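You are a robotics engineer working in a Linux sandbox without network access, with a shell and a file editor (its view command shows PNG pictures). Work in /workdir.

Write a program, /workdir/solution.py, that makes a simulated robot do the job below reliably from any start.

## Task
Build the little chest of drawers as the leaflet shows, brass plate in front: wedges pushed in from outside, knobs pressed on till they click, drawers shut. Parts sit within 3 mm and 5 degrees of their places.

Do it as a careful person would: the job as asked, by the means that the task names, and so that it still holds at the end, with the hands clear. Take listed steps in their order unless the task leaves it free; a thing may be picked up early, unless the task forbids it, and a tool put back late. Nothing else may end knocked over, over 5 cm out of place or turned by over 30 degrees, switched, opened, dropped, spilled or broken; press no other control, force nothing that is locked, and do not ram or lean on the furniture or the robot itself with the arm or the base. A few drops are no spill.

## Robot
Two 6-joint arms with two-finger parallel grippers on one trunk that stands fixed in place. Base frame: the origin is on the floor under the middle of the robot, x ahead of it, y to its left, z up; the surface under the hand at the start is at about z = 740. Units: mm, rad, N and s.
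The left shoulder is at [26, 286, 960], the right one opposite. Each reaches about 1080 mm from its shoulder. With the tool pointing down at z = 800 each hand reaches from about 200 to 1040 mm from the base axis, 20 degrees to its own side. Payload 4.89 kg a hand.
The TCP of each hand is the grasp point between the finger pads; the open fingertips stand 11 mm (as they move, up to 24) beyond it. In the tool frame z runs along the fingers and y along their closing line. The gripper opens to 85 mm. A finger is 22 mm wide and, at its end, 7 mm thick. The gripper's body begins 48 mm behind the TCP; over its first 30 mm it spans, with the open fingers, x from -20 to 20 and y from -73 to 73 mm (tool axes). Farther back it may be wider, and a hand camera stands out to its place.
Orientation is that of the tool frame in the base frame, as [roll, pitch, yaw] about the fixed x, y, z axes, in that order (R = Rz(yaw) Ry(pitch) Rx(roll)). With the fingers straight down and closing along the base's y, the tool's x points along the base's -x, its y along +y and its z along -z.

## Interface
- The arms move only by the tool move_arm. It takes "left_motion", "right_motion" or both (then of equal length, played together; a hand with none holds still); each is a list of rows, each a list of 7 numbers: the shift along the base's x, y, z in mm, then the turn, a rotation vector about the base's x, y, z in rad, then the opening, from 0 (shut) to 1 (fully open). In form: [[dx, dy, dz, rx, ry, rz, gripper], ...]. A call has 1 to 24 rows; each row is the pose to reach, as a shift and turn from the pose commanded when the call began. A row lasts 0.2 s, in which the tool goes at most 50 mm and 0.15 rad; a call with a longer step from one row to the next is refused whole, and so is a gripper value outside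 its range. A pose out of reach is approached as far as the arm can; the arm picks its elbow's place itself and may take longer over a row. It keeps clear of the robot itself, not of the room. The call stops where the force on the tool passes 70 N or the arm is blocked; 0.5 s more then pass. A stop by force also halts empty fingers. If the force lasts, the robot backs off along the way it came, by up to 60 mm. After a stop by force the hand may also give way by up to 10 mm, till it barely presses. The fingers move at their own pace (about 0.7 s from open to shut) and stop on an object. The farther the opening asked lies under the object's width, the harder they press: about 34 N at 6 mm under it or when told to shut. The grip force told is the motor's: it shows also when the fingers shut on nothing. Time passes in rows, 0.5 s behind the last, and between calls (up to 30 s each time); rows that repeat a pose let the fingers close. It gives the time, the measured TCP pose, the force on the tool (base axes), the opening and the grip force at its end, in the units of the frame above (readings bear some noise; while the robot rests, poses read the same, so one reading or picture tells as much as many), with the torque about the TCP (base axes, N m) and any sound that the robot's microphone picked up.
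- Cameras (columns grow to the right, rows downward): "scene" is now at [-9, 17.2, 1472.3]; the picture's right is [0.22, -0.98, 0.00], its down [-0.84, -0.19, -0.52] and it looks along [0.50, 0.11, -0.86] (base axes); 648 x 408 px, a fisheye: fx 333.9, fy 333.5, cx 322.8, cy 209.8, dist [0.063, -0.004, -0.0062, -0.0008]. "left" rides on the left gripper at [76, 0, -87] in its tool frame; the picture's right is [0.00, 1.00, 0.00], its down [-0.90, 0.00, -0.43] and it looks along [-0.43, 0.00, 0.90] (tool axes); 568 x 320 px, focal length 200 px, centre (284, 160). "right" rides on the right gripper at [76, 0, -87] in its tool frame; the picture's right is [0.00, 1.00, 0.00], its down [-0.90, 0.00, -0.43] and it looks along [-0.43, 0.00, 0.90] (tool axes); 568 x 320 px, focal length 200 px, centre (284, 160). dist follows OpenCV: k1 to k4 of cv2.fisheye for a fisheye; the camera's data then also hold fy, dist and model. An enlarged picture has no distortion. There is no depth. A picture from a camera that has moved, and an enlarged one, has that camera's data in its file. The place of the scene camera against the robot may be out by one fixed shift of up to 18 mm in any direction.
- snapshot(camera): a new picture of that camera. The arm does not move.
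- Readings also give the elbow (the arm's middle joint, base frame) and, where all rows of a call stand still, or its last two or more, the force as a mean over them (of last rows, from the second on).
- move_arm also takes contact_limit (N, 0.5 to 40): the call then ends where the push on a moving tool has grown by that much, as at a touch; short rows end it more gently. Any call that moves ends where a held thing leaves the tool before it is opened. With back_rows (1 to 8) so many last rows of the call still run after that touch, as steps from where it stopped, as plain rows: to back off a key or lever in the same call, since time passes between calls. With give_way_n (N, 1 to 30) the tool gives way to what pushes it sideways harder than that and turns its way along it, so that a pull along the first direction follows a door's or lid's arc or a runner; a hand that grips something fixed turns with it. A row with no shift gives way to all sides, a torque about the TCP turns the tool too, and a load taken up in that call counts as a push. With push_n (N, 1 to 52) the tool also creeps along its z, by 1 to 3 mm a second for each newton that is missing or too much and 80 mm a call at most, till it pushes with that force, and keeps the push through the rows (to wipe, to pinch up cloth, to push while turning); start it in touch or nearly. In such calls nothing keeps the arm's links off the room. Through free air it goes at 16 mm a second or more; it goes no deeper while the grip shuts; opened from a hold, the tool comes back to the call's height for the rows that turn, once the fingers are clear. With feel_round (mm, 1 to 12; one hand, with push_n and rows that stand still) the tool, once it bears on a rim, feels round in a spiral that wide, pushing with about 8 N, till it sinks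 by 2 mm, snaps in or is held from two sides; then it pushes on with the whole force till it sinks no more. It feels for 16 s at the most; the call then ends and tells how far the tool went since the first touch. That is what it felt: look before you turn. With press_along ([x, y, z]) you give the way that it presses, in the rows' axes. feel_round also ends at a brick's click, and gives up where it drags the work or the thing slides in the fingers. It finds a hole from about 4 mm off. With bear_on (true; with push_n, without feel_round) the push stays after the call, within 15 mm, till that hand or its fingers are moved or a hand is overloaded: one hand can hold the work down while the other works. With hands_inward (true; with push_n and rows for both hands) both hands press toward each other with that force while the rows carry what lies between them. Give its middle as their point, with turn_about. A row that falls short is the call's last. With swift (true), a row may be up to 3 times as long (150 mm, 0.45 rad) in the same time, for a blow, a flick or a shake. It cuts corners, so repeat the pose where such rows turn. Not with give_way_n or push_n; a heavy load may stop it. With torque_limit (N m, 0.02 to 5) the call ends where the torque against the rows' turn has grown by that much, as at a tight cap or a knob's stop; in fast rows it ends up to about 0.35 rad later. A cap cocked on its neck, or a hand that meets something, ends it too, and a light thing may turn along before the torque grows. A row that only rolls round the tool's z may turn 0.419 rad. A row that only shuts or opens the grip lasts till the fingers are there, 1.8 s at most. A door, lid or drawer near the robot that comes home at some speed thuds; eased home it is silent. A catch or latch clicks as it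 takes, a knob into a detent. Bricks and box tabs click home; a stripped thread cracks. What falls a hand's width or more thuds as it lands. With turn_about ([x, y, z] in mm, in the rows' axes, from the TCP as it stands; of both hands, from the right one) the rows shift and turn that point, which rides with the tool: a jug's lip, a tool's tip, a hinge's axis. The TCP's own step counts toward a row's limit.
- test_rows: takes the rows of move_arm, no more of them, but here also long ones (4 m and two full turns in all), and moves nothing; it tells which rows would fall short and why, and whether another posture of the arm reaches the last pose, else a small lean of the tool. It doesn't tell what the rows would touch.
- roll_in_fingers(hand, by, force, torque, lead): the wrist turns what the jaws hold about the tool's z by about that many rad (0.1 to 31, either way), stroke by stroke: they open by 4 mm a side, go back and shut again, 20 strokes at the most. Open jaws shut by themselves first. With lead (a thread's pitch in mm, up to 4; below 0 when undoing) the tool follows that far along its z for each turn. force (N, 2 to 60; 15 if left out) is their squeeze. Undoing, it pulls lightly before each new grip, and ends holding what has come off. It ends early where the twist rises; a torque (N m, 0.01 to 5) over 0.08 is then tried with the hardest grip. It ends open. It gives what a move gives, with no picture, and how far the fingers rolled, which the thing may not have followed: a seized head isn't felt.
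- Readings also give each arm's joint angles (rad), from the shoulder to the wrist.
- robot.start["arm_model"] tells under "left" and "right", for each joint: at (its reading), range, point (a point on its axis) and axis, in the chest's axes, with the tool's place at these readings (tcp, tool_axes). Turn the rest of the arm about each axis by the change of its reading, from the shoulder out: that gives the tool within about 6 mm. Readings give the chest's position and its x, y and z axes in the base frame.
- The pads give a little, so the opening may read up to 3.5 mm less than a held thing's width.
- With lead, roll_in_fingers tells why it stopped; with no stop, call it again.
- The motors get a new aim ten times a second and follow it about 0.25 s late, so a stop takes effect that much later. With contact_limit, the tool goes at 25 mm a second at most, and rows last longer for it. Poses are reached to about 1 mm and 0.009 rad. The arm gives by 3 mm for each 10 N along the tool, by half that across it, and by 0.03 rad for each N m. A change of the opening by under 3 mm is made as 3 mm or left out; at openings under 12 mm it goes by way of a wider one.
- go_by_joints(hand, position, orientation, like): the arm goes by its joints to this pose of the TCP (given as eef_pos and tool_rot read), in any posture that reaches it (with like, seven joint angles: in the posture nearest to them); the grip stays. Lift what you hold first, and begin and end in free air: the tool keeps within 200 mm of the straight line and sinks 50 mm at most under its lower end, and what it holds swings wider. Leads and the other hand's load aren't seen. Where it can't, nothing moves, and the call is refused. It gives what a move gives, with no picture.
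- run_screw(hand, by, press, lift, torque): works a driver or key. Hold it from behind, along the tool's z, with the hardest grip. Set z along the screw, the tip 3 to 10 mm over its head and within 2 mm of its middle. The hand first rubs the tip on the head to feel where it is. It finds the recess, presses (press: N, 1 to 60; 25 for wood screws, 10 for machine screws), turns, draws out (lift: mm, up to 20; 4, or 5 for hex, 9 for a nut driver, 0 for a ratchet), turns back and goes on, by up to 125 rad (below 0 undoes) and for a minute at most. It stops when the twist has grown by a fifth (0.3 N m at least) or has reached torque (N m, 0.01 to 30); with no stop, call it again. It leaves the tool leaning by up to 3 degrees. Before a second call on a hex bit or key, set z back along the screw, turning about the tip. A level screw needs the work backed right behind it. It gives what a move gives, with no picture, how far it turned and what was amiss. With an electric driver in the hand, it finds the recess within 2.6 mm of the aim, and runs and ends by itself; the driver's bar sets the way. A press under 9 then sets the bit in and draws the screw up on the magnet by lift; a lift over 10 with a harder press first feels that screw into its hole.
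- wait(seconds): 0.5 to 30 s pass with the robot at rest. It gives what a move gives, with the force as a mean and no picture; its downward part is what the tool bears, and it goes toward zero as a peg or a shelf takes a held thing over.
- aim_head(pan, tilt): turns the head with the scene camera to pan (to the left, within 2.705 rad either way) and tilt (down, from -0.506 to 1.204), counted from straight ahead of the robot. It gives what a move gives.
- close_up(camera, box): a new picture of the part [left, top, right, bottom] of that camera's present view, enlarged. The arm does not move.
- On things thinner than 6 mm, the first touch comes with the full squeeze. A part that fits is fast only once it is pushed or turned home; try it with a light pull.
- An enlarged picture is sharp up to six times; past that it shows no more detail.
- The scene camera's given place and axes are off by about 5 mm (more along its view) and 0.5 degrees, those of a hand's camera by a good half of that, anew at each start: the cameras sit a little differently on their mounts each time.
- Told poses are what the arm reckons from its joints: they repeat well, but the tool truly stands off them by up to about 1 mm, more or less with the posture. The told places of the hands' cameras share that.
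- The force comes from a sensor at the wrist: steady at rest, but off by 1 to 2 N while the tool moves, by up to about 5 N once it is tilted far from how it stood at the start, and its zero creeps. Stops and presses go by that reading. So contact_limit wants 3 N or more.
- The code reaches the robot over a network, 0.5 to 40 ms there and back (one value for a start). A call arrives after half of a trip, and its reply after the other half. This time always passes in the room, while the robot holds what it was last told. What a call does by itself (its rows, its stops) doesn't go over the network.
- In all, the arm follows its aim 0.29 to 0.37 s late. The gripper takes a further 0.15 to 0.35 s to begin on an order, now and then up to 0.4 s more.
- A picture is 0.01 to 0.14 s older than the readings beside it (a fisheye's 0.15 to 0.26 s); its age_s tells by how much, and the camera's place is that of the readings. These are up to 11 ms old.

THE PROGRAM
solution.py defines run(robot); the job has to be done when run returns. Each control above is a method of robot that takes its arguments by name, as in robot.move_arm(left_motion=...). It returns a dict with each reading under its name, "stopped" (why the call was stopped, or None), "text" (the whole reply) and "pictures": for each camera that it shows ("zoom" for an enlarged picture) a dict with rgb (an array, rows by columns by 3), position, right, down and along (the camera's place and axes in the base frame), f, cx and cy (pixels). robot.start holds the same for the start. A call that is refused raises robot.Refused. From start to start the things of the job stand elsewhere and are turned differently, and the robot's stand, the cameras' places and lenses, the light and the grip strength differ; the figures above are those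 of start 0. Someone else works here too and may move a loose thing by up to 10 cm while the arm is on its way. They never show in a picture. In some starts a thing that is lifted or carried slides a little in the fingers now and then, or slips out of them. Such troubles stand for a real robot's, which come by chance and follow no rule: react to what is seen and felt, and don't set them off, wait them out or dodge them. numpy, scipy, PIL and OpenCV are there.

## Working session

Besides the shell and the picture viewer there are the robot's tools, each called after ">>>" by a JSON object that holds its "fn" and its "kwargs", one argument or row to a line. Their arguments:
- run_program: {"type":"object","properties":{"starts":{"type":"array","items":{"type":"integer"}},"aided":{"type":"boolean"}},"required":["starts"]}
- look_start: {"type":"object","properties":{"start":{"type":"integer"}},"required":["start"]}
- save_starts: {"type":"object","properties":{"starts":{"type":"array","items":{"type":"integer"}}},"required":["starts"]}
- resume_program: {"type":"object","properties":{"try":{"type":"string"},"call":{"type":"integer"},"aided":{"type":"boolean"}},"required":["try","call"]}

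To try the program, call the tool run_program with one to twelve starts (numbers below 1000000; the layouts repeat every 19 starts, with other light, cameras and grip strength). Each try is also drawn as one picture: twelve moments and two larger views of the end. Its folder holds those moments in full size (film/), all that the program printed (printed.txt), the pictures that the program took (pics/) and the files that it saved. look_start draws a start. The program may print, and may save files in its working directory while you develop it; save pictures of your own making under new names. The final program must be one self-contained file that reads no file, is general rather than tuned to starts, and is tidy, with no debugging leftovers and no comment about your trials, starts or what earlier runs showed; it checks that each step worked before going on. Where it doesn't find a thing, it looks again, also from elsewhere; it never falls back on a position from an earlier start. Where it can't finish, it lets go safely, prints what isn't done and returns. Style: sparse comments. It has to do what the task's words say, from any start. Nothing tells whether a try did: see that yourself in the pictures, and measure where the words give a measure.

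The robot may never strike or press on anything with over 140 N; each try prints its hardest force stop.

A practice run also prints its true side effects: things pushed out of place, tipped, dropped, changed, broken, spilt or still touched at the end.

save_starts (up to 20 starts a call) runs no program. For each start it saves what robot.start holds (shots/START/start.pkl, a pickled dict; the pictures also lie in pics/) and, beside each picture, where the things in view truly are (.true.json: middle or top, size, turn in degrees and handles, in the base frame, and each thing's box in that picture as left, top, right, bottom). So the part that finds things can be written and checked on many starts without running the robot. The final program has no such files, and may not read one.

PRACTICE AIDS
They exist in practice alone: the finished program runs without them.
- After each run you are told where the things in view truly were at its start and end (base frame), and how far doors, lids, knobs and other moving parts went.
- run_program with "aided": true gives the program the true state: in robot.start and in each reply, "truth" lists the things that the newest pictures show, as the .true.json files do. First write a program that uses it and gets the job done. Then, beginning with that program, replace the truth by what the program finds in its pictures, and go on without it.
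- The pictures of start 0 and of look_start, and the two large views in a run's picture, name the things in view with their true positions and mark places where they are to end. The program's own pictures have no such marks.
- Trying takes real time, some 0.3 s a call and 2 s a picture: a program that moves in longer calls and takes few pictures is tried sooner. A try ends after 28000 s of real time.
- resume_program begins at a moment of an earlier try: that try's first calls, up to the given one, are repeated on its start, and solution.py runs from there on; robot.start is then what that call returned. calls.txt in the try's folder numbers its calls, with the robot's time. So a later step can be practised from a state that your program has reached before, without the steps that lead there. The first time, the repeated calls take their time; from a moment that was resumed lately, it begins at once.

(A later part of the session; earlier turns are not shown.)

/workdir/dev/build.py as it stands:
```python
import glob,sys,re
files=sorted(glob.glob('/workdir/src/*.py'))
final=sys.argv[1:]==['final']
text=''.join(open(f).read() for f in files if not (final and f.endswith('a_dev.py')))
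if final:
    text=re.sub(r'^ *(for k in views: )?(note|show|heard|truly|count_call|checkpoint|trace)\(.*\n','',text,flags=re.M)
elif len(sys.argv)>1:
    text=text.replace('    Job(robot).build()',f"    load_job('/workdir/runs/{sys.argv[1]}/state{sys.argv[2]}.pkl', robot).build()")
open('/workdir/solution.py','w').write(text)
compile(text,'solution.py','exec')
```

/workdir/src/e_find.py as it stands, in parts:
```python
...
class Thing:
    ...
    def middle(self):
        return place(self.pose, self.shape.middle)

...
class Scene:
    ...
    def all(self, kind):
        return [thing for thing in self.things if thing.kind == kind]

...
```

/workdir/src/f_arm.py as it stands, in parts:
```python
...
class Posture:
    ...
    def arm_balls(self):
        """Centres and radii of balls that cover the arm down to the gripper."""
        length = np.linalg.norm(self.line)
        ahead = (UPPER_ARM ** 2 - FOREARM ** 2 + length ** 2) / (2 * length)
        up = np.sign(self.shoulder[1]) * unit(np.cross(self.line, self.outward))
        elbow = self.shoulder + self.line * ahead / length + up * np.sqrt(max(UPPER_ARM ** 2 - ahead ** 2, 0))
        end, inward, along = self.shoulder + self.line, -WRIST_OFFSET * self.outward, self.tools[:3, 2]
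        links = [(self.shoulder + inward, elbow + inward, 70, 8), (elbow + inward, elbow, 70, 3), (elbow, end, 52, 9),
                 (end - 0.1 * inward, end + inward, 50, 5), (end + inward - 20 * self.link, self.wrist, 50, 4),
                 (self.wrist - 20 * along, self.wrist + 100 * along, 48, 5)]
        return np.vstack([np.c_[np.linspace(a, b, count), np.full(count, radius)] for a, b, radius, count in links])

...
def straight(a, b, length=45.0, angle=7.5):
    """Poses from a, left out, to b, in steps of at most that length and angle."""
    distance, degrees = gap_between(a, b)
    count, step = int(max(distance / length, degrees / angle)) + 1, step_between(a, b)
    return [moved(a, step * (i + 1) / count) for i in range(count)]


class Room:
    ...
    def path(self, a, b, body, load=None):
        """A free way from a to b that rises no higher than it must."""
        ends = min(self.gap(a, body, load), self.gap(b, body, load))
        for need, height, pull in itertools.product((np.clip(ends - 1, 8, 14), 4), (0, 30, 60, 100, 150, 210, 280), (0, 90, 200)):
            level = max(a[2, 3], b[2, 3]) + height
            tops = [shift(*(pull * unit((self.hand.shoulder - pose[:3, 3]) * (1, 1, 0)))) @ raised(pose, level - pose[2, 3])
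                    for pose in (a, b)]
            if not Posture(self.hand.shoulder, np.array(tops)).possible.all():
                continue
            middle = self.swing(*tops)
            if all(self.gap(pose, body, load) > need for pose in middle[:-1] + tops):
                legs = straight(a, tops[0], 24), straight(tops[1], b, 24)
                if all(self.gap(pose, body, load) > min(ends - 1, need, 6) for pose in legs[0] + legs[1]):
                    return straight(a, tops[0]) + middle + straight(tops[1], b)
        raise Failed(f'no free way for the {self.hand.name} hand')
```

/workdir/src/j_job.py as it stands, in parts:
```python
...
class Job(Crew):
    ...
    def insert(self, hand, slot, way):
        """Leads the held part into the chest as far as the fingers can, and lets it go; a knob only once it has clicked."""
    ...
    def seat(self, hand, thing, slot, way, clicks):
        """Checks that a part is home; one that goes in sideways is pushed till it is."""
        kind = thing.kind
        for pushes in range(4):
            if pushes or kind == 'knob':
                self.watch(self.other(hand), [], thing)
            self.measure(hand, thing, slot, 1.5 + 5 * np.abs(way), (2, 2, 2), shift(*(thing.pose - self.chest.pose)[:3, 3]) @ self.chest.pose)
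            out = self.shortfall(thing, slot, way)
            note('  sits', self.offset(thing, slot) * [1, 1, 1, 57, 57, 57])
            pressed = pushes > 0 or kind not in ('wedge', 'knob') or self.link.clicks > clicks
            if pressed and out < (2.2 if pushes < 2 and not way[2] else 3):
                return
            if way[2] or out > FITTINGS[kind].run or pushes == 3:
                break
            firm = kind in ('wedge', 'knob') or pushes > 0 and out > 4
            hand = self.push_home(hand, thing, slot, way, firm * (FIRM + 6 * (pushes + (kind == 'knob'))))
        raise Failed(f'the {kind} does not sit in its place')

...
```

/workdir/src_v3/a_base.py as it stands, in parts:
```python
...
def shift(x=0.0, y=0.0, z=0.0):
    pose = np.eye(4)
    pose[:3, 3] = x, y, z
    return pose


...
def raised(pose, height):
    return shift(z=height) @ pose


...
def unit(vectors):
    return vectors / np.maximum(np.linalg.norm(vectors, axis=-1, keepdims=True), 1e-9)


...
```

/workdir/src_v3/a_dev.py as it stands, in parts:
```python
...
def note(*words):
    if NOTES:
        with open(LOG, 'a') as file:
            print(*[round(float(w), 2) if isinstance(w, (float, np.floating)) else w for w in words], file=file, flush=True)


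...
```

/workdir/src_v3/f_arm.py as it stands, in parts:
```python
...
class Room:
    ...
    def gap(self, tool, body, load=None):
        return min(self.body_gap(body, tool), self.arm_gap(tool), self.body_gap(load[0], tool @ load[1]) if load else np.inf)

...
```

```bash
cd /workdir; python3 - <<'E'
import sys; sys.path.insert(0,'dev'); from sub import sub
sub('f_', "(self.shoulder + inward, elbow + inward, 70, 8)", "(self.shoulder + inward, elbow + inward, 80, 8)")
sub('j_', '''        """Checks that a part is home; one that goes in sideways is pushed till it is."""
        kind = thing.kind
        for pushes in range(4):
''', '''        """Checks, by its click or by sight, that a part is home; one that goes in sideways is pushed till it is."""
        kind = thing.kind
        for pushes in range(4):
            if kind == 'knob' and self.link.clicks > clicks:
                return
''')
sub('j_', "pressed = pushes > 0 or kind not in ('wedge', 'knob') or self.link.clicks > clicks", "pressed = pushes > 0 or kind not in ('wedge', 'knob')")
E
(timeout 560 python3 dev/fake.py 4 8 14 17 > data/f1.txt 2>&1 & timeout 560 python3 dev/fake.py 10 11 12 3 > data/f2.txt 2>&1; wait); cat data/f1.txt data/f2.txt | cut -c1-420
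```

```text
===== 4
    site 11.87 ['drawer']
    site at [680. -40. 758.] -137.64
      rearrange wedge 5.57 0.98 2.72
      rearrange wedge 5.33 0.57 1.57
      rearrange knob block inf 0.55 0.75
The chest is built.
cal4 cal4 drawe:l0.2 plint:r0.4 | left :l0.5 w20 | right:l0.3 w25 | parti:l0.3 w22 | back:l0.9 w5 | cover:l0.3 w12 | wedge:r2.7 wedge:l1.1 w23 s20 p10 w38 | wedge:l1.6 wedge:r0.7 w27 s20 p10 w36 | shelf:l1.3 w12 p42 w2 | shelf:r1.4 w11 p42 w2 | drawe:l0.4 w20 p42 w1 | drawe:l0.4 w24 p42 w1 | drawe:l0.4 w12 p42 w3 | drawe:l0.4 w17 p42 w3 | knob :r0.8 knob:r2.3 w7 s20 | knob:r2.4 w8 s0 | knob:r2.4 w8 s20 | knob:l2.4 w1
rows 3077 calls 419 cpu 105
===== 8
    site 6.77 []
    site at [656. 128. 758.] -130.26
The chest is built.
cal4 cal4 plint:l0.2 | left :l1.1 w22 | right:l0.4 w27 | parti:l0.6 w24 | back:l3.0 w21 | cover:l0.2 w15 | wedge:l1.3 w20 s20 p10 w40 | wedge:r0.9 w30 s20 p10 w40 | shelf:l1.2 w9 p42 w3 | shelf:l1.4 w13 p42 w5 | drawe:l0.4 w16 p42 w2 | drawe:l0.4 w19 p42 w2 | drawe:l0.4 w10 p42 w3 | drawe:l0.4 w13 p42 w3 | knob:l2.5 w7 s0 | knob:r2.5 w7 s20 | knob:l2.5 w9 s0 | knob:r2.5 w9 s20
rows 2851 calls 371 cpu 82
===== 14
    site 5.14 []
    site at [500.  56. 758.] -93.57
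      rearrange wedge 4.94 0.62 1.67
      rearrange shelf inf 1.26 1.73
Setback: no free way for the left hand
    SETBACK at call 1037 Failed no free way for the left hand | path:166 < travel:59 < grasp:283 < take:308 < bring:334 < rearrange:402 < ease:427 < <genexpr>:434 < eased_plan:434 < fetch:41 < mount:189
      rearrange shelf inf 1.27 3.75
Setback: no free way for the left hand
    SETBACK at call 1038 Failed no free way for the left hand | path:166 < travel:59 < grasp:283 < take:308 < bring:334 < rearrange:402 < ease:427 < <genexpr>:434 < eased_plan:434 < fetch:41 < mount:189
      rearrange shelf inf 1.27 5.75
Setback: no free way for the left hand
    SETBACK at call 1038 Failed no free way for the left hand | path:166 < travel:59 < grasp:283 < take:308 < bring:334 < rearrange:402 < ease:427 < <genexpr>:434 < eased_plan:434 < fetch:41 < mount:189
      rearrange shelf inf 1.27 7.75
Setback: no free way for the left hand
    SETBACK at call 1038 Failed no free way for the left hand | path:166 < travel:59 < grasp:283 < take:308 < bring:334 < rearrange:402 < ease:427 < <genexpr>:434 < eased_plan:434 < fetch:41 < mount:189
      rearrange shelf inf 1.27 9.75
Setback: no free way for the left hand
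    SETBACK at call 1038 Failed no free way for the left hand | path:166 < travel:59 < grasp:283 < take:308 < bring:334 < rearrange:402 < ease:427 < <genexpr>:434 < eased_plan:434 < fetch:41 < mount:189
      rearrange shelf inf 1.27 11.75
Setback: no free way for the left hand
    SETBACK at call 1038 Failed no free way for the left hand | path:166 < travel:59 < grasp:283 < take:308 < bring:334 < rearrange:402 < ease:427 < <genexpr>:434 < eased_plan:434 < fetch:41 < mount:189
      rearrange shelf inf 1.27 13.75
Setback: no free way for the left hand
    SETBACK at call 1038 Failed no free way for the left hand | path:166 < travel:59 < grasp:283 < take:308 < bring:334 < rearrange:402 < ease:427 < <genexpr>:434 < eased_plan:434 < fetch:41 < mount:189
      rearrange shelf inf 1.27 15.75
Setback: no free way for the left hand
    SETBACK at call 1038 Failed no free way for the left hand | path:166 < travel:59 < grasp:283 < take:308 < bring:334 < rearrange:402 < ease:427 < <genexpr>:434 < eased_plan:434 < fetch:41 < mount:189
Not done: shelf, drawer, drawer, drawer, drawer, knob, knob, knob, knob
cal4 cal4 plint:r0.2 | left :l0.2 w17 | right:l0.2 w16 | parti:l0.2 w17 | back:l0.4 w16 | cover:r0.2 w25 | wedge:l0.7 w26 s20 p10 w38 | wedge:l1.7 wedge:r0.6 w28 s20 p10 w37 | shelf:l1.3 w10 p42 w4 | shelf:l1.7 | shelf:l3.8 | shelf:l5.8 | shelf:l7.8 | shelf:l9.8 | shelf:l11.8 | shelf:l13.8 | shelf:l15.8
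rows 1380 calls 184 cpu 109
===== 17
    site 3.97 []
    site at [752.  44. 758.] -122.6
      rearrange rack inf 2.19 3.19
The chest is built.
cal4 cal4 plint:l0.4 | left :l0.9 w17 | right:l0.6 w20 | parti:l0.6 w16 | rack:l3.2 back:l2.2 w2 | cover:l0.3 w11 | wedge:l1.0 w20 s20 p10 w36 | wedge:r1.3 w24 s20 p10 w34 | shelf:l1.3 w12 p42 w3 | shelf:r1.3 w13 p42 w2 | drawe:l0.4 w16 p42 w0 | drawe:l0.4 w20 p42 w0 | drawe:l0.4 w10 p42 w3 | drawe:l1.4 w15 p42 w3 | knob:r2.4 w8 s0 | knob:r2.4 w7 s0 | knob:l2.4 w11 s0 | knob:r2.5 w10 s0
rows 2750 calls 374 cpu 62
===== 10
    site 2.58 []
    site at [668. 116. 758.] -77.33
      rearrange rack inf 1.5 2.12
The chest is built.
cal4 cal4 plint:l0.5 | left :l0.6 w15 | right:l0.5 w16 | parti:l0.5 w16 | rack:l2.1 back:l1.5 w29 | cover:l0.2 w24 | wedge:l0.9 w22 s20 p10 w36 | wedge:r0.8 w27 s20 p10 w46 | shelf:l1.2 w13 p42 w2 | shelf:r1.3 w12 p42 w4 | drawe:l0.4 w16 p42 w1 | drawe:l0.4 w17 p42 w1 | drawe:l0.4 w12 p42 w3 | drawe:l0.4 w17 p42 w3 | knob:l2.8 w5 s0 | knob:r2.3 w12 s0 | knob:r2.3 w15 s0 | knob:r2.4 w16 s0
rows 2711 calls 369 cpu 64
===== 11
    site 6.57 []
    site at [728. 128. 758.] -122.55
The chest is built.
cal4 cal4 plint:l0.2 | left :l1.8 w13 | right:l0.5 w20 | parti:l0.8 w16 | back:l2.4 w1 | cover:l0.3 w11 | wedge:l1.8 w14 s20 p10 w37 | wedge:r1.0 w27 s20 p10 w38 | shelf:l1.2 w12 p42 w3 | shelf:l1.4 w14 p42 w3 | drawe:l0.4 w15 p42 w1 | drawe:l0.4 w17 p42 w1 | drawe:l0.4 w10 p42 w3 | drawe:l0.8 w14 p42 w3 | knob:l2.5 w8 s20 | knob:r2.5 w8 s0 | knob:l2.6 w11 s20 | knob:r2.6 w12 s0
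rows 2766 calls 369 cpu 64
===== 12
    site 4.79 []
    site at [728. -40. 758.] -137.34
      rearrange rack 6.21 2.54 4.8
The chest is built.
cal4 cal4 plint:r0.3 | left :l2.1 w22 | right:l0.8 w26 | parti:l1.2 w23 | rack:l4.8 back:l2.6 w4 | cover:r0.3 w20 | wedge:r3.6 w14 s20 p10 w38 | wedge:r4.0 w14 s20 p10 w32 | shelf:l1.4 w11 p42 w2 | shelf:r1.5 w10 p42 w3 | drawe:l0.4 w18 p42 w1 | drawe:l0.4 w23 p42 w1 | drawe:l0.4 w12 p42 w3 | drawe:l0.4 w17 p42 w3 | knob:l2.6 w5 s0 | knob:r2.5 w7 s0 | knob:r2.4 w7 s20 | knob:r2.5 w8 s20
rows 2926 calls 383 cpu 87
===== 3
    site 6.24 []
    site at [668. 224. 758.] -85.09
      rearrange wedge inf 0.71 2.11
The chest is built.
cal4 cal4 plint:l0.2 | left :l0.7 w15 | right:l0.4 w16 | parti:l0.5 w16 | back:l3.2 w28 | cover:l0.3 w20 | wedge:l0.7 w19 s20 p10 w31 | wedge:r2.1 wedge:r0.8 w30 s20 p10 w45 | shelf:l1.2 w13 p42 w2 | shelf:l1.3 w17 p42 w3 | drawe:l0.4 w14 p42 w1 | drawe:l0.4 w15 p42 w1 | drawe:l0.5 w10 p42 w3 | drawe:r0.5 w13 p42 w5 | knob:r2.3 w10 s0 | knob:r2.3 w10 s0 | knob:r2.4 w12 s20 | knob:r2.4 w13 s0
rows 2804 calls 378 cpu 85
```

```bash
cd /workdir; python3 - <<'E'
import sys; sys.path.insert(0,'dev'); from sub import sub
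sub('f_', '''        for need, height, pull in itertools.product((np.clip(ends - 1, 8, 14), 4), (0, 30, 60, 100, 150, 210, 280), (0, 90, 200)):
            level = max(a[2, 3], b[2, 3]) + height
            tops = [shift(*(pull * unit((self.hand.shoulder - pose[:3, 3]) * (1, 1, 0)))) @ raised(pose, level - pose[2, 3])
                    for pose in (a, b)]
''', '''        kinds = (np.clip(ends - 1, 8, 14), max(a[2, 3], b[2, 3])), (4, max(a[2, 3], b[2, 3])), (4, 0), (1, 0)
        for (need, level), height, pull in itertools.product(kinds, (0, 30, 60, 100, 150, 210, 280), (0, 90, 200)):
            tops = [shift(*(pull * unit((self.hand.shoulder - pose[:3, 3]) * (1, 1, 0)))) @ raised(pose, max(level - pose[2, 3], 0) + height)
                    for pose in (a, b)]
''')
E
V=1 timeout 560 python3 dev/fake.py 14 2>&1 | grep -v 'feel\|entered\|press\|width\|at grasp\|sits' | tail -42 | head -30| cut -c1-300
```

```text
      pushed (42, 0) [0. 0. 0.] [0. 0. 0.]
      watch 2 [0.6  0.74]
    take drawer left 0.42 [ 366.59 -230.07  739.76]
      watch 19 [-1.4  -1.39 -1.38]
      seen [ -0.   -69.     0.35  -0.     0.     0.  ] 69.0 69.0 69
      pushed (42, 0) [0. 0. 0.] [0. 0. 0.]
      watch 2 [0.89 1.02]
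    take drawer left 0.94 [276.43 -94.05 739.92]
      watch 11 [-1.61 -1.5  -1.44]
      seen [ -0.   -69.     0.35   0.     0.     0.  ] 69.0 69.0 69
      pushed (42, 0) [0. 0. 0.] [0. 0. 0.]
      watch 4 [0.11 0.27 0.38]
      rearrange drawer inf 0.36 0.93
    take drawer left 0.93 [ 263.61 -196.34  739.7 ]
      down -0.5 [0. 0. 0.]
    take drawer left 0.48 [ 329.96 -220.04  740.  ]
      watch 13 [-1.47 -1.47 -1.43]
      seen [ -0.   -69.     0.35  -0.     0.     0.  ] 69.0 69.0 69
      pushed (42, 0) [0. 0. 0.] [0. 0. 0.]
      watch 2 [0.25 0.36]
      rearrange knob block 4.88 0.83 1.01
    take knob block right 1.01 [ 624.86 -296.61  757.88]
      dragged [ 0. -0.  0. -0. -0.  0.] [0. 0. 0.]
    take knob right 2.05 [ 670.27 -253.31  745.44]
      watch 9 [0.17 0.18 0.23]
      steady [ 0.  0. -1.] [0. 0. 0.] 0.0
      HEARD 356 heard: snap
    take knob right 3.69 [ 673.74 -274.68  747.4 ]
      watch 7 [0.02 0.07 0.16]
      steady [ 0.  0. -1.] [0. 0. 0.] 0.0
```

```bash
cd /workdir; python3 - <<'E'
import sys; sys.path.insert(0,'dev'); from sub import sub
sub('f_', '''        kinds = (np.clip(ends - 1, 8, 14), max(a[2, 3], b[2, 3])), (4, max(a[2, 3], b[2, 3])), (4, 0), (1, 0)
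''', '''        kinds = (np.clip(ends - 1, 8, 14), max(a[2, 3], b[2, 3])), (4, max(a[2, 3], b[2, 3])), (np.clip(ends - 1, 1, 4), 0)
''')
sub('f_', '''            if all(self.gap(pose, body, load) > need for pose in middle[:-1] + tops):
                legs''', '''            checks = (pose for p, q in zip(tops[:1] + middle, middle) for pose in straight(p, q, 4 * need + 18, 9))
            if all(self.gap(pose, body, load) > need for pose in itertools.chain(tops, checks)):
                note('  path', need, level, height, pull) if need <= 4 else None
                legs''')
E
V=1 timeout 560 python3 dev/fake.py 14 2>&1 | grep 'path\|SETB\|built\|Not done\|rows' | cut -c1-300
```

```text
      path 4 1100.0 150 0
      path 4 1100.0 210 0
      path 4 1100.0 280 0
      path 4 984.35 0 0
      path 4 937.52 0 0
      path 4 843.44 150 0
      path 4.0 0 0 0
      path 4 791.36 30 0
      path 4 859.44 150 0
      path 4 859.44 210 0
      path 4 859.44 280 0
      path 4.0 0 0 0
      path 4 839.93 0 0
The chest is built.
rows 2969 calls 401 cpu 91
```

```bash
cd /workdir; python3 dev/build.py; wc -l solution.py
```

```text
2218 solution.py
```

>>> {"fn": "run_program", "kwargs": {
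  "starts": [80,84,86,87,88,90,76,78,81,89,91,92],
  "aided": true
}}

```text
start 80: the program ran to its end; ended at 1550 s after 747 calls; force stops 0; side effects: none; picture: runs/022_start80/film.png
truly, at the start (base frame, mm): chest plinth middle [737.0, -14.0, 749.0], turned 136.0 degrees; left chest side middle [860.0, 203.0, 813.0], turned -150.0 degrees; right chest side middle [756.0, 143.0, 813.0], turned -150.0 degrees; chest partition middle [808.0, 173.0, 796.0], turned -150.0 degrees; chest backboard middle [849.0, 102.0, 789.0], turned -150.0 degrees; chest shelf middle [517.0, 171.0, 744.0], turned 19.0 degrees; chest shelf middle [648.0, -261.0, 744.0], turned -145.0 degrees; chest cover board middle [733.0, 339.0, 757.0], turned 35.0 degrees; tusk wedge middle [722.0, -136.0, 747.0], turned -129.0 degrees; tusk wedge middle [565.0, -151.0, 747.0], turned -81.0 degrees; small drawer middle [591.0, 94.0, 758.0], turned -133.0 degrees; small drawer middle [457.0, 16.0, 758.0], turned -136.0 degrees; small drawer middle [608.0, -36.0, 758.0], turned -132.0 degrees; small drawer middle [459.0, -82.0, 758.0], turned -136.0 degrees; drawer knob middle [490.0, -175.0, 763.0], turned -121.0 degrees; drawer knob middle [534.0, -168.0, 747.0], turned 157.0 degrees
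truly, at the end (base frame, mm): chest plinth middle [689.0, -41.0, 749.0], turned -138.0 degrees; left chest side middle [738.0, 2.0, 809.0], turned -138.0 degrees; right chest side middle [642.0, -83.0, 809.0], turned -138.0 degrees; chest partition middle [686.0, -37.0, 792.0], turned -138.0 degrees; chest backboard middle [716.0, -69.0, 797.0], turned -138.0 degrees; chest shelf middle [711.0, -16.0, 799.0], turned 41.0 degrees; chest shelf middle [663.0, -59.0, 799.0], turned -139.0 degrees; chest cover board middle [689.0, -41.0, 857.0], turned 42.0 degrees; tusk wedge middle [643.0, -82.0, 859.0], turned 42.0 degrees; tusk wedge middle [736.0, 1.0, 859.0], turned -138.0 degrees; small drawer middle [710.0, -16.0, 776.0], turned -138.0 degrees; small drawer middle [710.0, -16.0, 821.0], turned -138.0 degrees; small drawer middle [662.0, -58.0, 776.0], turned -138.0 degrees; small drawer middle [662.0, -59.0, 821.0], turned -138.0 degrees; drawer knob middle [632.0, -24.0, 776.0], turned -137.0 degrees; drawer knob middle [680.0, 18.0, 776.0], turned -139.0 degrees
Setback: the left hand was stopped: stopped in row 1 (right hand): the arm was blocked (arm near the robot's body); the commanded pose is now the measured one
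The chest is built.

start 84: the program ran to its end; ended at 1422 s after 702 calls; force stops 0; side effects: none; picture: runs/022_start84/film.png
truly, at the start (base frame, mm): chest plinth middle [659.0, 116.0, 749.0], turned -135.0 degrees; left chest side middle [943.0, 275.0, 813.0], turned -136.0 degrees; right chest side middle [857.0, 192.0, 813.0], turned -136.0 degrees; chest partition middle [900.0, 233.0, 796.0], turned -136.0 degrees; chest backboard middle [957.0, 174.0, 789.0], turned -136.0 degrees; chest shelf middle [308.0, -78.0, 744.0], turned 134.0 degrees; chest shelf middle [424.0, -157.0, 744.0], turned -130.0 degrees; chest cover board middle [759.0, 338.0, 757.0], turned -143.0 degrees; tusk wedge middle [683.0, -7.0, 747.0], turned 138.0 degrees; tusk wedge middle [610.0, -161.0, 747.0], turned -163.0 degrees; small drawer middle [477.0, 110.0, 758.0], turned -134.0 degrees; small drawer middle [425.0, -19.0, 758.0], turned -153.0 degrees; small drawer middle [539.0, -1.0, 758.0], turned -115.0 degrees; small drawer middle [510.0, -106.0, 758.0], turned -125.0 degrees; drawer knob middle [509.0, -210.0, 763.0], turned -144.0 degrees; drawer knob middle [531.0, -241.0, 763.0], turned -144.0 degrees
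truly, at the end (base frame, mm): chest plinth middle [664.0, 116.0, 749.0], turned -131.0 degrees; left chest side middle [706.0, 165.0, 809.0], turned -131.0 degrees; right chest side middle [622.0, 68.0, 809.0], turned -131.0 degrees; chest partition middle [660.0, 120.0, 792.0], turned -131.0 degrees; chest backboard middle [693.0, 91.0, 797.0], turned 49.0 degrees; chest shelf middle [682.0, 144.0, 799.0], turned -131.0 degrees; chest cover board middle [664.0, 116.0, 857.0], turned -131.0 degrees; tusk wedge middle [623.0, 69.0, 859.0], turned 49.0 degrees; tusk wedge middle [705.0, 164.0, 859.0], turned -131.0 degrees; small drawer middle [640.0, 95.0, 776.0], turned -131.0 degrees; small drawer middle [681.0, 143.0, 776.0], turned -131.0 degrees; small drawer middle [640.0, 95.0, 821.0], turned -131.0 degrees; small drawer middle [681.0, 143.0, 821.0], turned -131.0 degrees; drawer knob middle [605.0, 125.0, 776.0], turned -131.0 degrees; drawer knob middle [647.0, 173.0, 776.0], turned 49.0 degrees; drawer knob middle [605.0, 125.0, 821.0], turned 49.0 degrees
The chest is built.

start 86: the program ran to its end; ended at 1412 s after 681 calls; force stops 0; side effects: none; picture: runs/022_start86/film.png
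truly, at the start (base frame, mm): chest plinth middle [623.0, 55.0, 749.0], turned 114.0 degrees; left chest side middle [905.0, 250.0, 813.0], turned -113.0 degrees; right chest side middle [858.0, 140.0, 813.0], turned -113.0 degrees; chest partition middle [882.0, 195.0, 796.0], turned -113.0 degrees; chest backboard middle [957.0, 163.0, 789.0], turned -113.0 degrees; chest shelf middle [390.0, -188.0, 744.0], turned 59.0 degrees; chest shelf middle [656.0, -388.0, 744.0], turned 144.0 degrees; chest cover board middle [786.0, 338.0, 757.0], turned 38.0 degrees; tusk wedge middle [719.0, -117.0, 747.0], turned 41.0 degrees; tusk wedge middle [645.0, -188.0, 747.0], turned 72.0 degrees; small drawer middle [426.0, 19.0, 758.0], turned -140.0 degrees; small drawer middle [364.0, -29.0, 758.0], turned -130.0 degrees; small drawer middle [542.0, -70.0, 758.0], turned -147.0 degrees; small drawer middle [504.0, -162.0, 758.0], turned -130.0 degrees; drawer knob middle [470.0, -221.0, 747.0], turned -118.0 degrees; drawer knob middle [500.0, -278.0, 763.0], turned -137.0 degrees
truly, at the end (base frame, mm): chest plinth middle [675.0, 129.0, 749.0], turned -71.0 degrees; left chest side middle [655.0, 190.0, 809.0], turned -71.0 degrees; right chest side middle [696.0, 68.0, 809.0], turned -71.0 degrees; chest partition middle [670.0, 127.0, 792.0], turned -71.0 degrees; chest backboard middle [712.0, 142.0, 797.0], turned 109.0 degrees; chest shelf middle [661.0, 158.0, 799.0], turned 109.0 degrees; chest shelf middle [681.0, 97.0, 799.0], turned 109.0 degrees; chest cover board middle [675.0, 129.0, 857.0], turned -71.0 degrees; tusk wedge middle [655.0, 188.0, 859.0], turned -71.0 degrees; tusk wedge middle [695.0, 70.0, 859.0], turned 109.0 degrees; small drawer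 middle [681.0, 97.0, 776.0], turned -71.0 degrees; small drawer middle [661.0, 157.0, 776.0], turned -71.0 degrees; small drawer middle [681.0, 98.0, 821.0], turned -71.0 degrees; small drawer middle [661.0, 158.0, 821.0], turned -71.0 degrees; drawer knob middle [618.0, 143.0, 776.0], turned -71.0 degrees; drawer knob middle [618.0, 143.0, 821.0], turned -71.0 degrees
The chest is built.

start 87: the program ran to its end; ended at 1438 s after 715 calls; force stops 0; side effects: none; picture: runs/022_start87/film.png
truly, at the start (base frame, mm): chest plinth middle [746.0, 106.0, 749.0], turned -119.0 degrees; left chest side middle [971.0, 286.0, 813.0], turned -148.0 degrees; right chest side middle [869.0, 223.0, 813.0], turned -148.0 degrees; chest partition middle [920.0, 255.0, 796.0], turned -148.0 degrees; chest backboard middle [963.0, 185.0, 789.0], turned -148.0 degrees; chest shelf middle [370.0, -33.0, 744.0], turned -168.0 degrees; chest shelf middle [482.0, -105.0, 744.0], turned -138.0 degrees; chest cover board middle [757.0, 358.0, 757.0], turned -140.0 degrees; tusk wedge middle [696.0, -104.0, 747.0], turned -83.0 degrees; tusk wedge middle [606.0, -132.0, 747.0], turned 140.0 degrees; small drawer middle [535.0, 95.0, 758.0], turned -147.0 degrees; small drawer middle [452.0, 27.0, 758.0], turned -139.0 degrees; small drawer middle [630.0, 0.0, 758.0], turned -116.0 degrees; small drawer middle [548.0, -53.0, 758.0], turned -144.0 degrees; drawer knob middle [573.0, -218.0, 763.0], turned -125.0 degrees; drawer knob middle [604.0, -239.0, 763.0], turned -125.0 degrees
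truly, at the end (base frame, mm): chest plinth middle [677.0, 175.0, 749.0], turned -65.0 degrees; left chest side middle [650.0, 233.0, 809.0], turned -65.0 degrees; right chest side middle [705.0, 117.0, 809.0], turned -65.0 degrees; chest partition middle [672.0, 173.0, 792.0], turned -65.0 degrees; chest backboard middle [712.0, 191.0, 797.0], turned 115.0 degrees; chest shelf middle [687.0, 144.0, 799.0], turned 115.0 degrees; chest shelf middle [660.0, 202.0, 799.0], turned -65.0 degrees; chest cover board middle [677.0, 175.0, 857.0], turned 115.0 degrees; tusk wedge middle [651.0, 231.0, 859.0], turned -65.0 degrees; tusk wedge middle [703.0, 119.0, 859.0], turned 115.0 degrees; small drawer middle [659.0, 202.0, 776.0], turned -65.0 degrees; small drawer middle [686.0, 145.0, 776.0], turned -65.0 degrees; small drawer middle [659.0, 202.0, 821.0], turned -65.0 degrees; small drawer middle [686.0, 144.0, 821.0], turned -65.0 degrees; drawer knob middle [618.0, 183.0, 776.0], turned -65.0 degrees; drawer knob middle [645.0, 125.0, 821.0], turned -65.0 degrees
The chest is built.

start 88: the program ran to its end; ended at 1883 s after 949 calls; force stops 0; side effects: none; picture: runs/022_start88/film.png
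truly, at the start (base frame, mm): chest plinth middle [748.0, -104.0, 749.0], turned -56.0 degrees; left chest side middle [965.0, 136.0, 813.0], turned -143.0 degrees; right chest side middle [869.0, 64.0, 813.0], turned -143.0 degrees; chest partition middle [917.0, 100.0, 796.0], turned -143.0 degrees; chest backboard middle [966.0, 35.0, 789.0], turned -143.0 degrees; chest shelf middle [426.0, -259.0, 744.0], turned -61.0 degrees; chest shelf middle [595.0, -483.0, 744.0], turned -15.0 degrees; chest cover board middle [680.0, 128.0, 757.0], turned 18.0 degrees; tusk wedge middle [655.0, -212.0, 747.0], turned -136.0 degrees; tusk wedge middle [577.0, -300.0, 747.0], turned 69.0 degrees; small drawer middle [536.0, -9.0, 758.0], turned -134.0 degrees; small drawer middle [377.0, -138.0, 758.0], turned -143.0 degrees; small drawer middle [586.0, -169.0, 758.0], turned -153.0 degrees; small drawer middle [531.0, -228.0, 758.0], turned -141.0 degrees; drawer knob middle [498.0, -346.0, 763.0], turned -159.0 degrees; drawer knob middle [512.0, -382.0, 763.0], turned -159.0 degrees
truly, at the end (base frame, mm): chest plinth middle [757.0, -38.0, 749.0], turned -137.0 degrees; left chest side middle [804.0, 5.0, 809.0], turned -137.0 degrees; right chest side middle [711.0, -82.0, 809.0], turned -137.0 degrees; chest partition middle [753.0, -34.0, 792.0], turned -137.0 degrees; chest backboard middle [784.0, -66.0, 797.0], turned -137.0 degrees; chest shelf middle [778.0, -13.0, 799.0], turned -138.0 degrees; chest shelf middle [731.0, -57.0, 799.0], turned -137.0 degrees; chest cover board middle [757.0, -38.0, 857.0], turned 43.0 degrees; tusk wedge middle [712.0, -81.0, 859.0], turned 43.0 degrees; tusk wedge middle [803.0, 4.0, 859.0], turned -137.0 degrees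; small drawer middle [731.0, -56.0, 821.0], turned -137.0 degrees; small drawer middle [778.0, -13.0, 821.0], turned -137.0 degrees; small drawer middle [730.0, -57.0, 776.0], turned -137.0 degrees; small drawer middle [777.0, -13.0, 776.0], turned -137.0 degrees; drawer knob middle [700.0, -23.0, 821.0], turned -137.0 degrees; drawer knob middle [699.0, -24.0, 776.0], turned -137.0 degrees
Setback: the drawer slipped out of the left hand
The chest is built.

start 90: the program ran to its end; ended at 1619 s after 782 calls; force stops 0; side effects: none; picture: runs/022_start90/film.png
truly, at the start (base frame, mm): chest plinth middle [405.0, 26.0, 749.0], turned 1.0 degrees; left chest side middle [436.0, 343.0, 813.0], turned -83.0 degrees; right chest side middle [449.0, 224.0, 813.0], turned -83.0 degrees; chest partition middle [442.0, 284.0, 796.0], turned -83.0 degrees; chest backboard middle [524.0, 293.0, 789.0], turned -83.0 degrees; chest shelf middle [278.0, -287.0, 744.0], turned 180.0 degrees; chest shelf middle [470.0, -251.0, 744.0], turned 167.0 degrees; chest cover board middle [299.0, 314.0, 757.0], turned -95.0 degrees; tusk wedge middle [546.0, -101.0, 747.0], turned -135.0 degrees; tusk wedge middle [697.0, -149.0, 747.0], turned 1.0 degrees; small drawer middle [277.0, -94.0, 758.0], turned -98.0 degrees; small drawer middle [264.0, -196.0, 758.0], turned -75.0 degrees; small drawer middle [428.0, -110.0, 758.0], turned -110.0 degrees; small drawer middle [367.0, -230.0, 758.0], turned -88.0 degrees; drawer knob middle [598.0, -290.0, 763.0], turned -60.0 degrees; drawer knob middle [666.0, -250.0, 746.0], turned 41.0 degrees
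truly, at the end (base frame, mm): chest plinth middle [513.0, 52.0, 749.0], turned -93.0 degrees; left chest side middle [517.0, 116.0, 809.0], turned -93.0 degrees; right chest side middle [510.0, -12.0, 809.0], turned -93.0 degrees; chest partition middle [507.0, 53.0, 792.0], turned -93.0 degrees; chest backboard middle [552.0, 50.0, 797.0], turned -93.0 degrees; chest cover board middle [513.0, 52.0, 857.0], turned -93.0 degrees; tusk wedge middle [510.0, -10.0, 859.0], turned 87.0 degrees; tusk wedge middle [517.0, 114.0, 859.0], turned -93.0 degrees; small drawer middle [510.0, 84.0, 776.0], turned -93.0 degrees; small drawer middle [507.0, 21.0, 776.0], turned -93.0 degrees; small drawer middle [510.0, 84.0, 821.0], turned -93.0 degrees; small drawer middle [507.0, 21.0, 821.0], turned -93.0 degrees; drawer knob middle [465.0, 87.0, 821.0], turned -93.0 degrees; drawer knob middle [462.0, 24.0, 776.0], turned 87.0 degrees; drawer knob middle [462.0, 24.0, 821.0], turned -93.0 degrees; drawer knob middle [465.0, 87.0, 776.0], turned -93.0 degrees
The chest is built.

start 76: the program ran to its end; ended at 1406 s after 707 calls; force stops 0; side effects: none; picture: runs/022_start76/film.png
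truly, at the start (base frame, mm): chest plinth middle [412.0, 33.0, 749.0], turned -99.0 degrees; left chest side middle [449.0, 305.0, 813.0], turned -83.0 degrees; right chest side middle [463.0, 186.0, 813.0], turned -83.0 degrees; chest partition middle [456.0, 245.0, 796.0], turned -83.0 degrees; chest backboard middle [537.0, 255.0, 789.0], turned -83.0 degrees; chest shelf middle [310.0, -328.0, 744.0], turned 169.0 degrees; chest shelf middle [464.0, -313.0, 744.0], turned -83.0 degrees; chest cover board middle [311.0, 260.0, 757.0], turned -89.0 degrees; tusk wedge middle [525.0, -20.0, 747.0], turned 161.0 degrees; tusk wedge middle [600.0, -97.0, 747.0], turned 114.0 degrees; small drawer middle [262.0, 7.0, 758.0], turned -69.0 degrees; small drawer middle [291.0, -164.0, 758.0], turned -120.0 degrees; small drawer middle [411.0, -118.0, 758.0], turned -104.0 degrees; small drawer middle [419.0, -222.0, 758.0], turned -96.0 degrees; drawer knob middle [636.0, -233.0, 763.0], turned -69.0 degrees; drawer knob middle [672.0, -219.0, 763.0], turned -69.0 degrees
truly, at the end (base frame, mm): chest plinth middle [526.0, 21.0, 749.0], turned -97.0 degrees; left chest side middle [534.0, 85.0, 809.0], turned -97.0 degrees; right chest side middle [519.0, -42.0, 809.0], turned -97.0 degrees; chest partition middle [521.0, 22.0, 792.0], turned -97.0 degrees; chest backboard middle [565.0, 17.0, 797.0], turned -97.0 degrees; chest shelf middle [525.0, 54.0, 799.0], turned -96.0 degrees; chest cover board middle [526.0, 22.0, 857.0], turned -97.0 degrees; tusk wedge middle [519.0, -40.0, 859.0], turned 83.0 degrees; tusk wedge middle [533.0, 83.0, 859.0], turned -96.0 degrees; small drawer middle [518.0, -9.0, 776.0], turned -97.0 degrees; small drawer middle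 [525.0, 54.0, 776.0], turned -97.0 degrees; small drawer middle [525.0, 54.0, 821.0], turned -96.0 degrees; small drawer middle [518.0, -9.0, 821.0], turned -97.0 degrees; drawer knob middle [473.0, -4.0, 821.0], turned -97.0 degrees; drawer knob middle [480.0, 59.0, 776.0], turned -99.0 degrees; drawer knob middle [480.0, 59.0, 821.0], turned -97.0 degrees
Setback: the drawer slipped out of the left hand
The chest is built.

start 78: the program ran to its end; ended at 1486 s after 718 calls; force stops 0; side effects: none; picture: runs/022_start78/film.png
truly, at the start (base frame, mm): chest plinth middle [674.0, 245.0, 749.0], turned 93.0 degrees; left chest side middle [963.0, 404.0, 813.0], turned -146.0 degrees; right chest side middle [864.0, 336.0, 813.0], turned -146.0 degrees; chest partition middle [913.0, 370.0, 796.0], turned -146.0 degrees; chest backboard middle [960.0, 303.0, 789.0], turned -146.0 degrees; chest shelf middle [355.0, 39.0, 744.0], turned -125.0 degrees; chest shelf middle [447.0, -33.0, 744.0], turned -125.0 degrees; chest cover board middle [802.0, 494.0, 757.0], turned -139.0 degrees; tusk wedge middle [706.0, 62.0, 747.0], turned -132.0 degrees; tusk wedge middle [645.0, 19.0, 747.0], turned 172.0 degrees; small drawer middle [484.0, 199.0, 758.0], turned -144.0 degrees; small drawer middle [449.0, 103.0, 758.0], turned -158.0 degrees; small drawer middle [580.0, 84.0, 758.0], turned -133.0 degrees; small drawer middle [561.0, -6.0, 758.0], turned -134.0 degrees; drawer knob middle [553.0, -99.0, 763.0], turned -144.0 degrees; drawer knob middle [575.0, -129.0, 763.0], turned -144.0 degrees
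truly, at the end (base frame, mm): chest plinth middle [713.0, 275.0, 749.0], turned -73.0 degrees; left chest side middle [694.0, 336.0, 809.0], turned -73.0 degrees; right chest side middle [733.0, 213.0, 809.0], turned -72.0 degrees; chest partition middle [708.0, 273.0, 792.0], turned -73.0 degrees; chest backboard middle [750.0, 287.0, 797.0], turned 107.0 degrees; chest shelf middle [719.0, 243.0, 799.0], turned -72.0 degrees; chest shelf middle [699.0, 304.0, 799.0], turned -72.0 degrees; chest cover board middle [713.0, 275.0, 857.0], turned 108.0 degrees; tusk wedge middle [694.0, 334.0, 859.0], turned -72.0 degrees; tusk wedge middle [732.0, 215.0, 859.0], turned 108.0 degrees; small drawer middle [718.0, 243.0, 776.0], turned -73.0 degrees; small drawer middle [699.0, 304.0, 776.0], turned -73.0 degrees; small drawer middle [718.0, 243.0, 821.0], turned -73.0 degrees; small drawer middle [699.0, 303.0, 821.0], turned -73.0 degrees; drawer knob middle [675.0, 230.0, 776.0], turned -73.0 degrees; drawer knob middle [656.0, 290.0, 776.0], turned 107.0 degrees
Setback: the drawer is not where it was
The chest is built.

start 81: the program ran to its end; ended at 1473 s after 721 calls; force stops 0; side effects: none; picture: runs/022_start81/film.png
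truly, at the start (base frame, mm): chest plinth middle [728.0, -42.0, 749.0], turned 178.0 degrees; left chest side middle [882.0, 212.0, 813.0], turned -134.0 degrees; right chest side middle [798.0, 126.0, 813.0], turned -134.0 degrees; chest partition middle [840.0, 169.0, 796.0], turned -134.0 degrees; chest backboard middle [899.0, 112.0, 789.0], turned -134.0 degrees; chest shelf middle [347.0, -153.0, 744.0], turned -35.0 degrees; chest shelf middle [473.0, -266.0, 744.0], turned -123.0 degrees; chest cover board middle [758.0, 283.0, 757.0], turned -140.0 degrees; tusk wedge middle [669.0, -182.0, 747.0], turned -131.0 degrees; tusk wedge middle [646.0, -304.0, 747.0], turned -74.0 degrees; small drawer middle [545.0, 47.0, 758.0], turned -132.0 degrees; small drawer middle [419.0, -25.0, 758.0], turned -130.0 degrees; small drawer middle [585.0, -127.0, 758.0], turned -130.0 degrees; small drawer middle [467.0, -126.0, 758.0], turned -154.0 degrees; drawer knob middle [571.0, -331.0, 763.0], turned -142.0 degrees; drawer knob middle [594.0, -361.0, 763.0], turned -142.0 degrees
truly, at the end (base frame, mm): chest plinth middle [665.0, 53.0, 749.0], turned -70.0 degrees; left chest side middle [643.0, 114.0, 809.0], turned -70.0 degrees; right chest side middle [686.0, -7.0, 809.0], turned -70.0 degrees; chest partition middle [659.0, 52.0, 792.0], turned -70.0 degrees; chest backboard middle [701.0, 66.0, 797.0], turned 110.0 degrees; chest shelf middle [671.0, 22.0, 799.0], turned 110.0 degrees; chest shelf middle [649.0, 82.0, 799.0], turned -70.0 degrees; chest cover board middle [665.0, 53.0, 857.0], turned 110.0 degrees; tusk wedge middle [685.0, -5.0, 859.0], turned 110.0 degrees; tusk wedge middle [644.0, 112.0, 859.0], turned -70.0 degrees; small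 drawer middle [649.0, 82.0, 776.0], turned -70.0 degrees; small drawer middle [671.0, 23.0, 821.0], turned -70.0 degrees; small drawer middle [649.0, 82.0, 821.0], turned -70.0 degrees; small drawer middle [671.0, 22.0, 776.0], turned -70.0 degrees; drawer knob middle [607.0, 67.0, 776.0], turned -70.0 degrees; drawer knob middle [628.0, 7.0, 821.0], turned 109.0 degrees
Setback: the drawer is not where it was
The chest is built.

start 89: the program ran to its end; ended at 1447 s after 698 calls; force stops 0; side effects: none; picture: runs/022_start89/film.png
truly, at the start (base frame, mm): chest plinth middle [618.0, 128.0, 749.0], turned 140.0 degrees; left chest side middle [891.0, 210.0, 813.0], turned -143.0 degrees; right chest side middle [796.0, 137.0, 813.0], turned -143.0 degrees; chest partition middle [843.0, 173.0, 796.0], turned -143.0 degrees; chest backboard middle [893.0, 108.0, 789.0], turned -143.0 degrees; chest shelf middle [335.0, -95.0, 744.0], turned 56.0 degrees; chest shelf middle [453.0, -179.0, 744.0], turned -134.0 degrees; chest cover board middle [805.0, 349.0, 757.0], turned -134.0 degrees; tusk wedge middle [741.0, -50.0, 747.0], turned -103.0 degrees; tusk wedge middle [672.0, -180.0, 747.0], turned 44.0 degrees; small drawer middle [498.0, 79.0, 758.0], turned -128.0 degrees; small drawer middle [382.0, 22.0, 758.0], turned -146.0 degrees; small drawer middle [595.0, -55.0, 758.0], turned -141.0 degrees; small drawer middle [483.0, -92.0, 758.0], turned -124.0 degrees; drawer knob middle [509.0, -228.0, 763.0], turned -127.0 degrees; drawer knob middle [539.0, -251.0, 763.0], turned -127.0 degrees
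truly, at the end (base frame, mm): chest plinth middle [656.0, 140.0, 749.0], turned -65.0 degrees; left chest side middle [629.0, 198.0, 809.0], turned -65.0 degrees; right chest side middle [683.0, 82.0, 809.0], turned -65.0 degrees; chest partition middle [651.0, 138.0, 792.0], turned -65.0 degrees; chest backboard middle [691.0, 156.0, 797.0], turned 115.0 degrees; chest shelf middle [638.0, 167.0, 799.0], turned 115.0 degrees; chest shelf middle [666.0, 109.0, 799.0], turned -65.0 degrees; chest cover board middle [656.0, 140.0, 857.0], turned 115.0 degrees; tusk wedge middle [629.0, 197.0, 859.0], turned -65.0 degrees; tusk wedge middle [682.0, 84.0, 859.0], turned 115.0 degrees; small drawer middle [638.0, 167.0, 776.0], turned -65.0 degrees; small drawer middle [665.0, 109.0, 776.0], turned -65.0 degrees; small drawer middle [665.0, 109.0, 821.0], turned -65.0 degrees; small drawer middle [638.0, 167.0, 821.0], turned -65.0 degrees; drawer knob middle [624.0, 90.0, 776.0], turned -65.0 degrees; drawer knob middle [624.0, 90.0, 821.0], turned -65.0 degrees
The chest is built.

start 91: the program ran to its end; ended at 1408 s after 680 calls; force stops 0; side effects: none; picture: runs/022_start91/film.png
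truly, at the start (base frame, mm): chest plinth middle [706.0, 194.0, 749.0], turned 87.0 degrees; left chest side middle [913.0, 379.0, 813.0], turned -123.0 degrees; right chest side middle [848.0, 278.0, 813.0], turned -123.0 degrees; chest partition middle [881.0, 328.0, 796.0], turned -123.0 degrees; chest backboard middle [949.0, 284.0, 789.0], turned -123.0 degrees; chest shelf middle [379.0, 14.0, 744.0], turned -25.0 degrees; chest shelf middle [510.0, -90.0, 744.0], turned -143.0 degrees; chest cover board middle [827.0, 501.0, 757.0], turned -146.0 degrees; tusk wedge middle [678.0, -6.0, 747.0], turned 65.0 degrees; tusk wedge middle [623.0, -42.0, 747.0], turned 29.0 degrees; small drawer middle [527.0, 152.0, 758.0], turned -143.0 degrees; small drawer middle [443.0, 109.0, 758.0], turned -120.0 degrees; small drawer middle [592.0, 61.0, 758.0], turned -134.0 degrees; small drawer middle [534.0, 6.0, 758.0], turned -147.0 degrees; drawer knob middle [681.0, -93.0, 763.0], turned -156.0 degrees; drawer knob middle [697.0, -128.0, 763.0], turned -156.0 degrees
truly, at the end (base frame, mm): chest plinth middle [677.0, 248.0, 749.0], turned -65.0 degrees; left chest side middle [650.0, 306.0, 809.0], turned -65.0 degrees; right chest side middle [704.0, 190.0, 809.0], turned -65.0 degrees; chest partition middle [672.0, 246.0, 792.0], turned -65.0 degrees; chest backboard middle [712.0, 264.0, 797.0], turned 115.0 degrees; chest shelf middle [659.0, 275.0, 799.0], turned 115.0 degrees; chest shelf middle [687.0, 217.0, 799.0], turned 115.0 degrees; chest cover board middle [677.0, 248.0, 857.0], turned 115.0 degrees; tusk wedge middle [703.0, 191.0, 859.0], turned 115.0 degrees; tusk wedge middle [650.0, 305.0, 859.0], turned -65.0 degrees; small drawer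 middle [659.0, 275.0, 821.0], turned -65.0 degrees; small drawer middle [686.0, 217.0, 776.0], turned -65.0 degrees; small drawer middle [686.0, 217.0, 821.0], turned -65.0 degrees; small drawer middle [659.0, 275.0, 776.0], turned -65.0 degrees; drawer knob middle [618.0, 256.0, 821.0], turned -65.0 degrees; drawer knob middle [645.0, 198.0, 821.0], turned 115.0 degrees
The chest is built.

start 92: the program ran to its end; ended at 1475 s after 732 calls; force stops 0; side effects: none; picture: runs/022_start92/film.png
truly, at the start (base frame, mm): chest plinth middle [658.0, 179.0, 749.0], turned -118.0 degrees; left chest side middle [968.0, 229.0, 813.0], turned -148.0 degrees; right chest side middle [866.0, 165.0, 813.0], turned -148.0 degrees; chest partition middle [917.0, 197.0, 796.0], turned -148.0 degrees; chest backboard middle [960.0, 127.0, 789.0], turned -148.0 degrees; chest shelf middle [394.0, -71.0, 744.0], turned -173.0 degrees; chest shelf middle [498.0, -161.0, 744.0], turned 21.0 degrees; chest cover board middle [812.0, 343.0, 757.0], turned -137.0 degrees; tusk wedge middle [773.0, -20.0, 747.0], turned -131.0 degrees; tusk wedge middle [691.0, -121.0, 747.0], turned -84.0 degrees; small drawer middle [567.0, 58.0, 758.0], turned -139.0 degrees; small drawer middle [482.0, -19.0, 758.0], turned -150.0 degrees; small drawer middle [636.0, -33.0, 758.0], turned -134.0 degrees; small drawer middle [583.0, -112.0, 758.0], turned -130.0 degrees; drawer knob middle [596.0, -205.0, 763.0], turned -128.0 degrees; drawer knob middle [626.0, -229.0, 763.0], turned -128.0 degrees
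truly, at the end (base frame, mm): chest plinth middle [716.0, 141.0, 749.0], turned -71.0 degrees; left chest side middle [696.0, 202.0, 809.0], turned -71.0 degrees; right chest side middle [737.0, 81.0, 809.0], turned -71.0 degrees; chest partition middle [711.0, 139.0, 792.0], turned -71.0 degrees; chest backboard middle [753.0, 154.0, 797.0], turned 109.0 degrees; chest shelf middle [702.0, 170.0, 799.0], turned -71.0 degrees; chest shelf middle [722.0, 109.0, 799.0], turned 109.0 degrees; chest cover board middle [716.0, 142.0, 857.0], turned 109.0 degrees; tusk wedge middle [736.0, 82.0, 859.0], turned 109.0 degrees; tusk wedge middle [696.0, 201.0, 859.0], turned -72.0 degrees; small drawer middle [701.0, 170.0, 776.0], turned -71.0 degrees; small drawer middle [722.0, 109.0, 776.0], turned -71.0 degrees; small drawer middle [722.0, 109.0, 821.0], turned -71.0 degrees; small drawer middle [701.0, 170.0, 821.0], turned -71.0 degrees; drawer knob middle [659.0, 156.0, 821.0], turned -71.0 degrees; drawer knob middle [679.0, 95.0, 821.0], turned 109.0 degrees
The chest is built.
```

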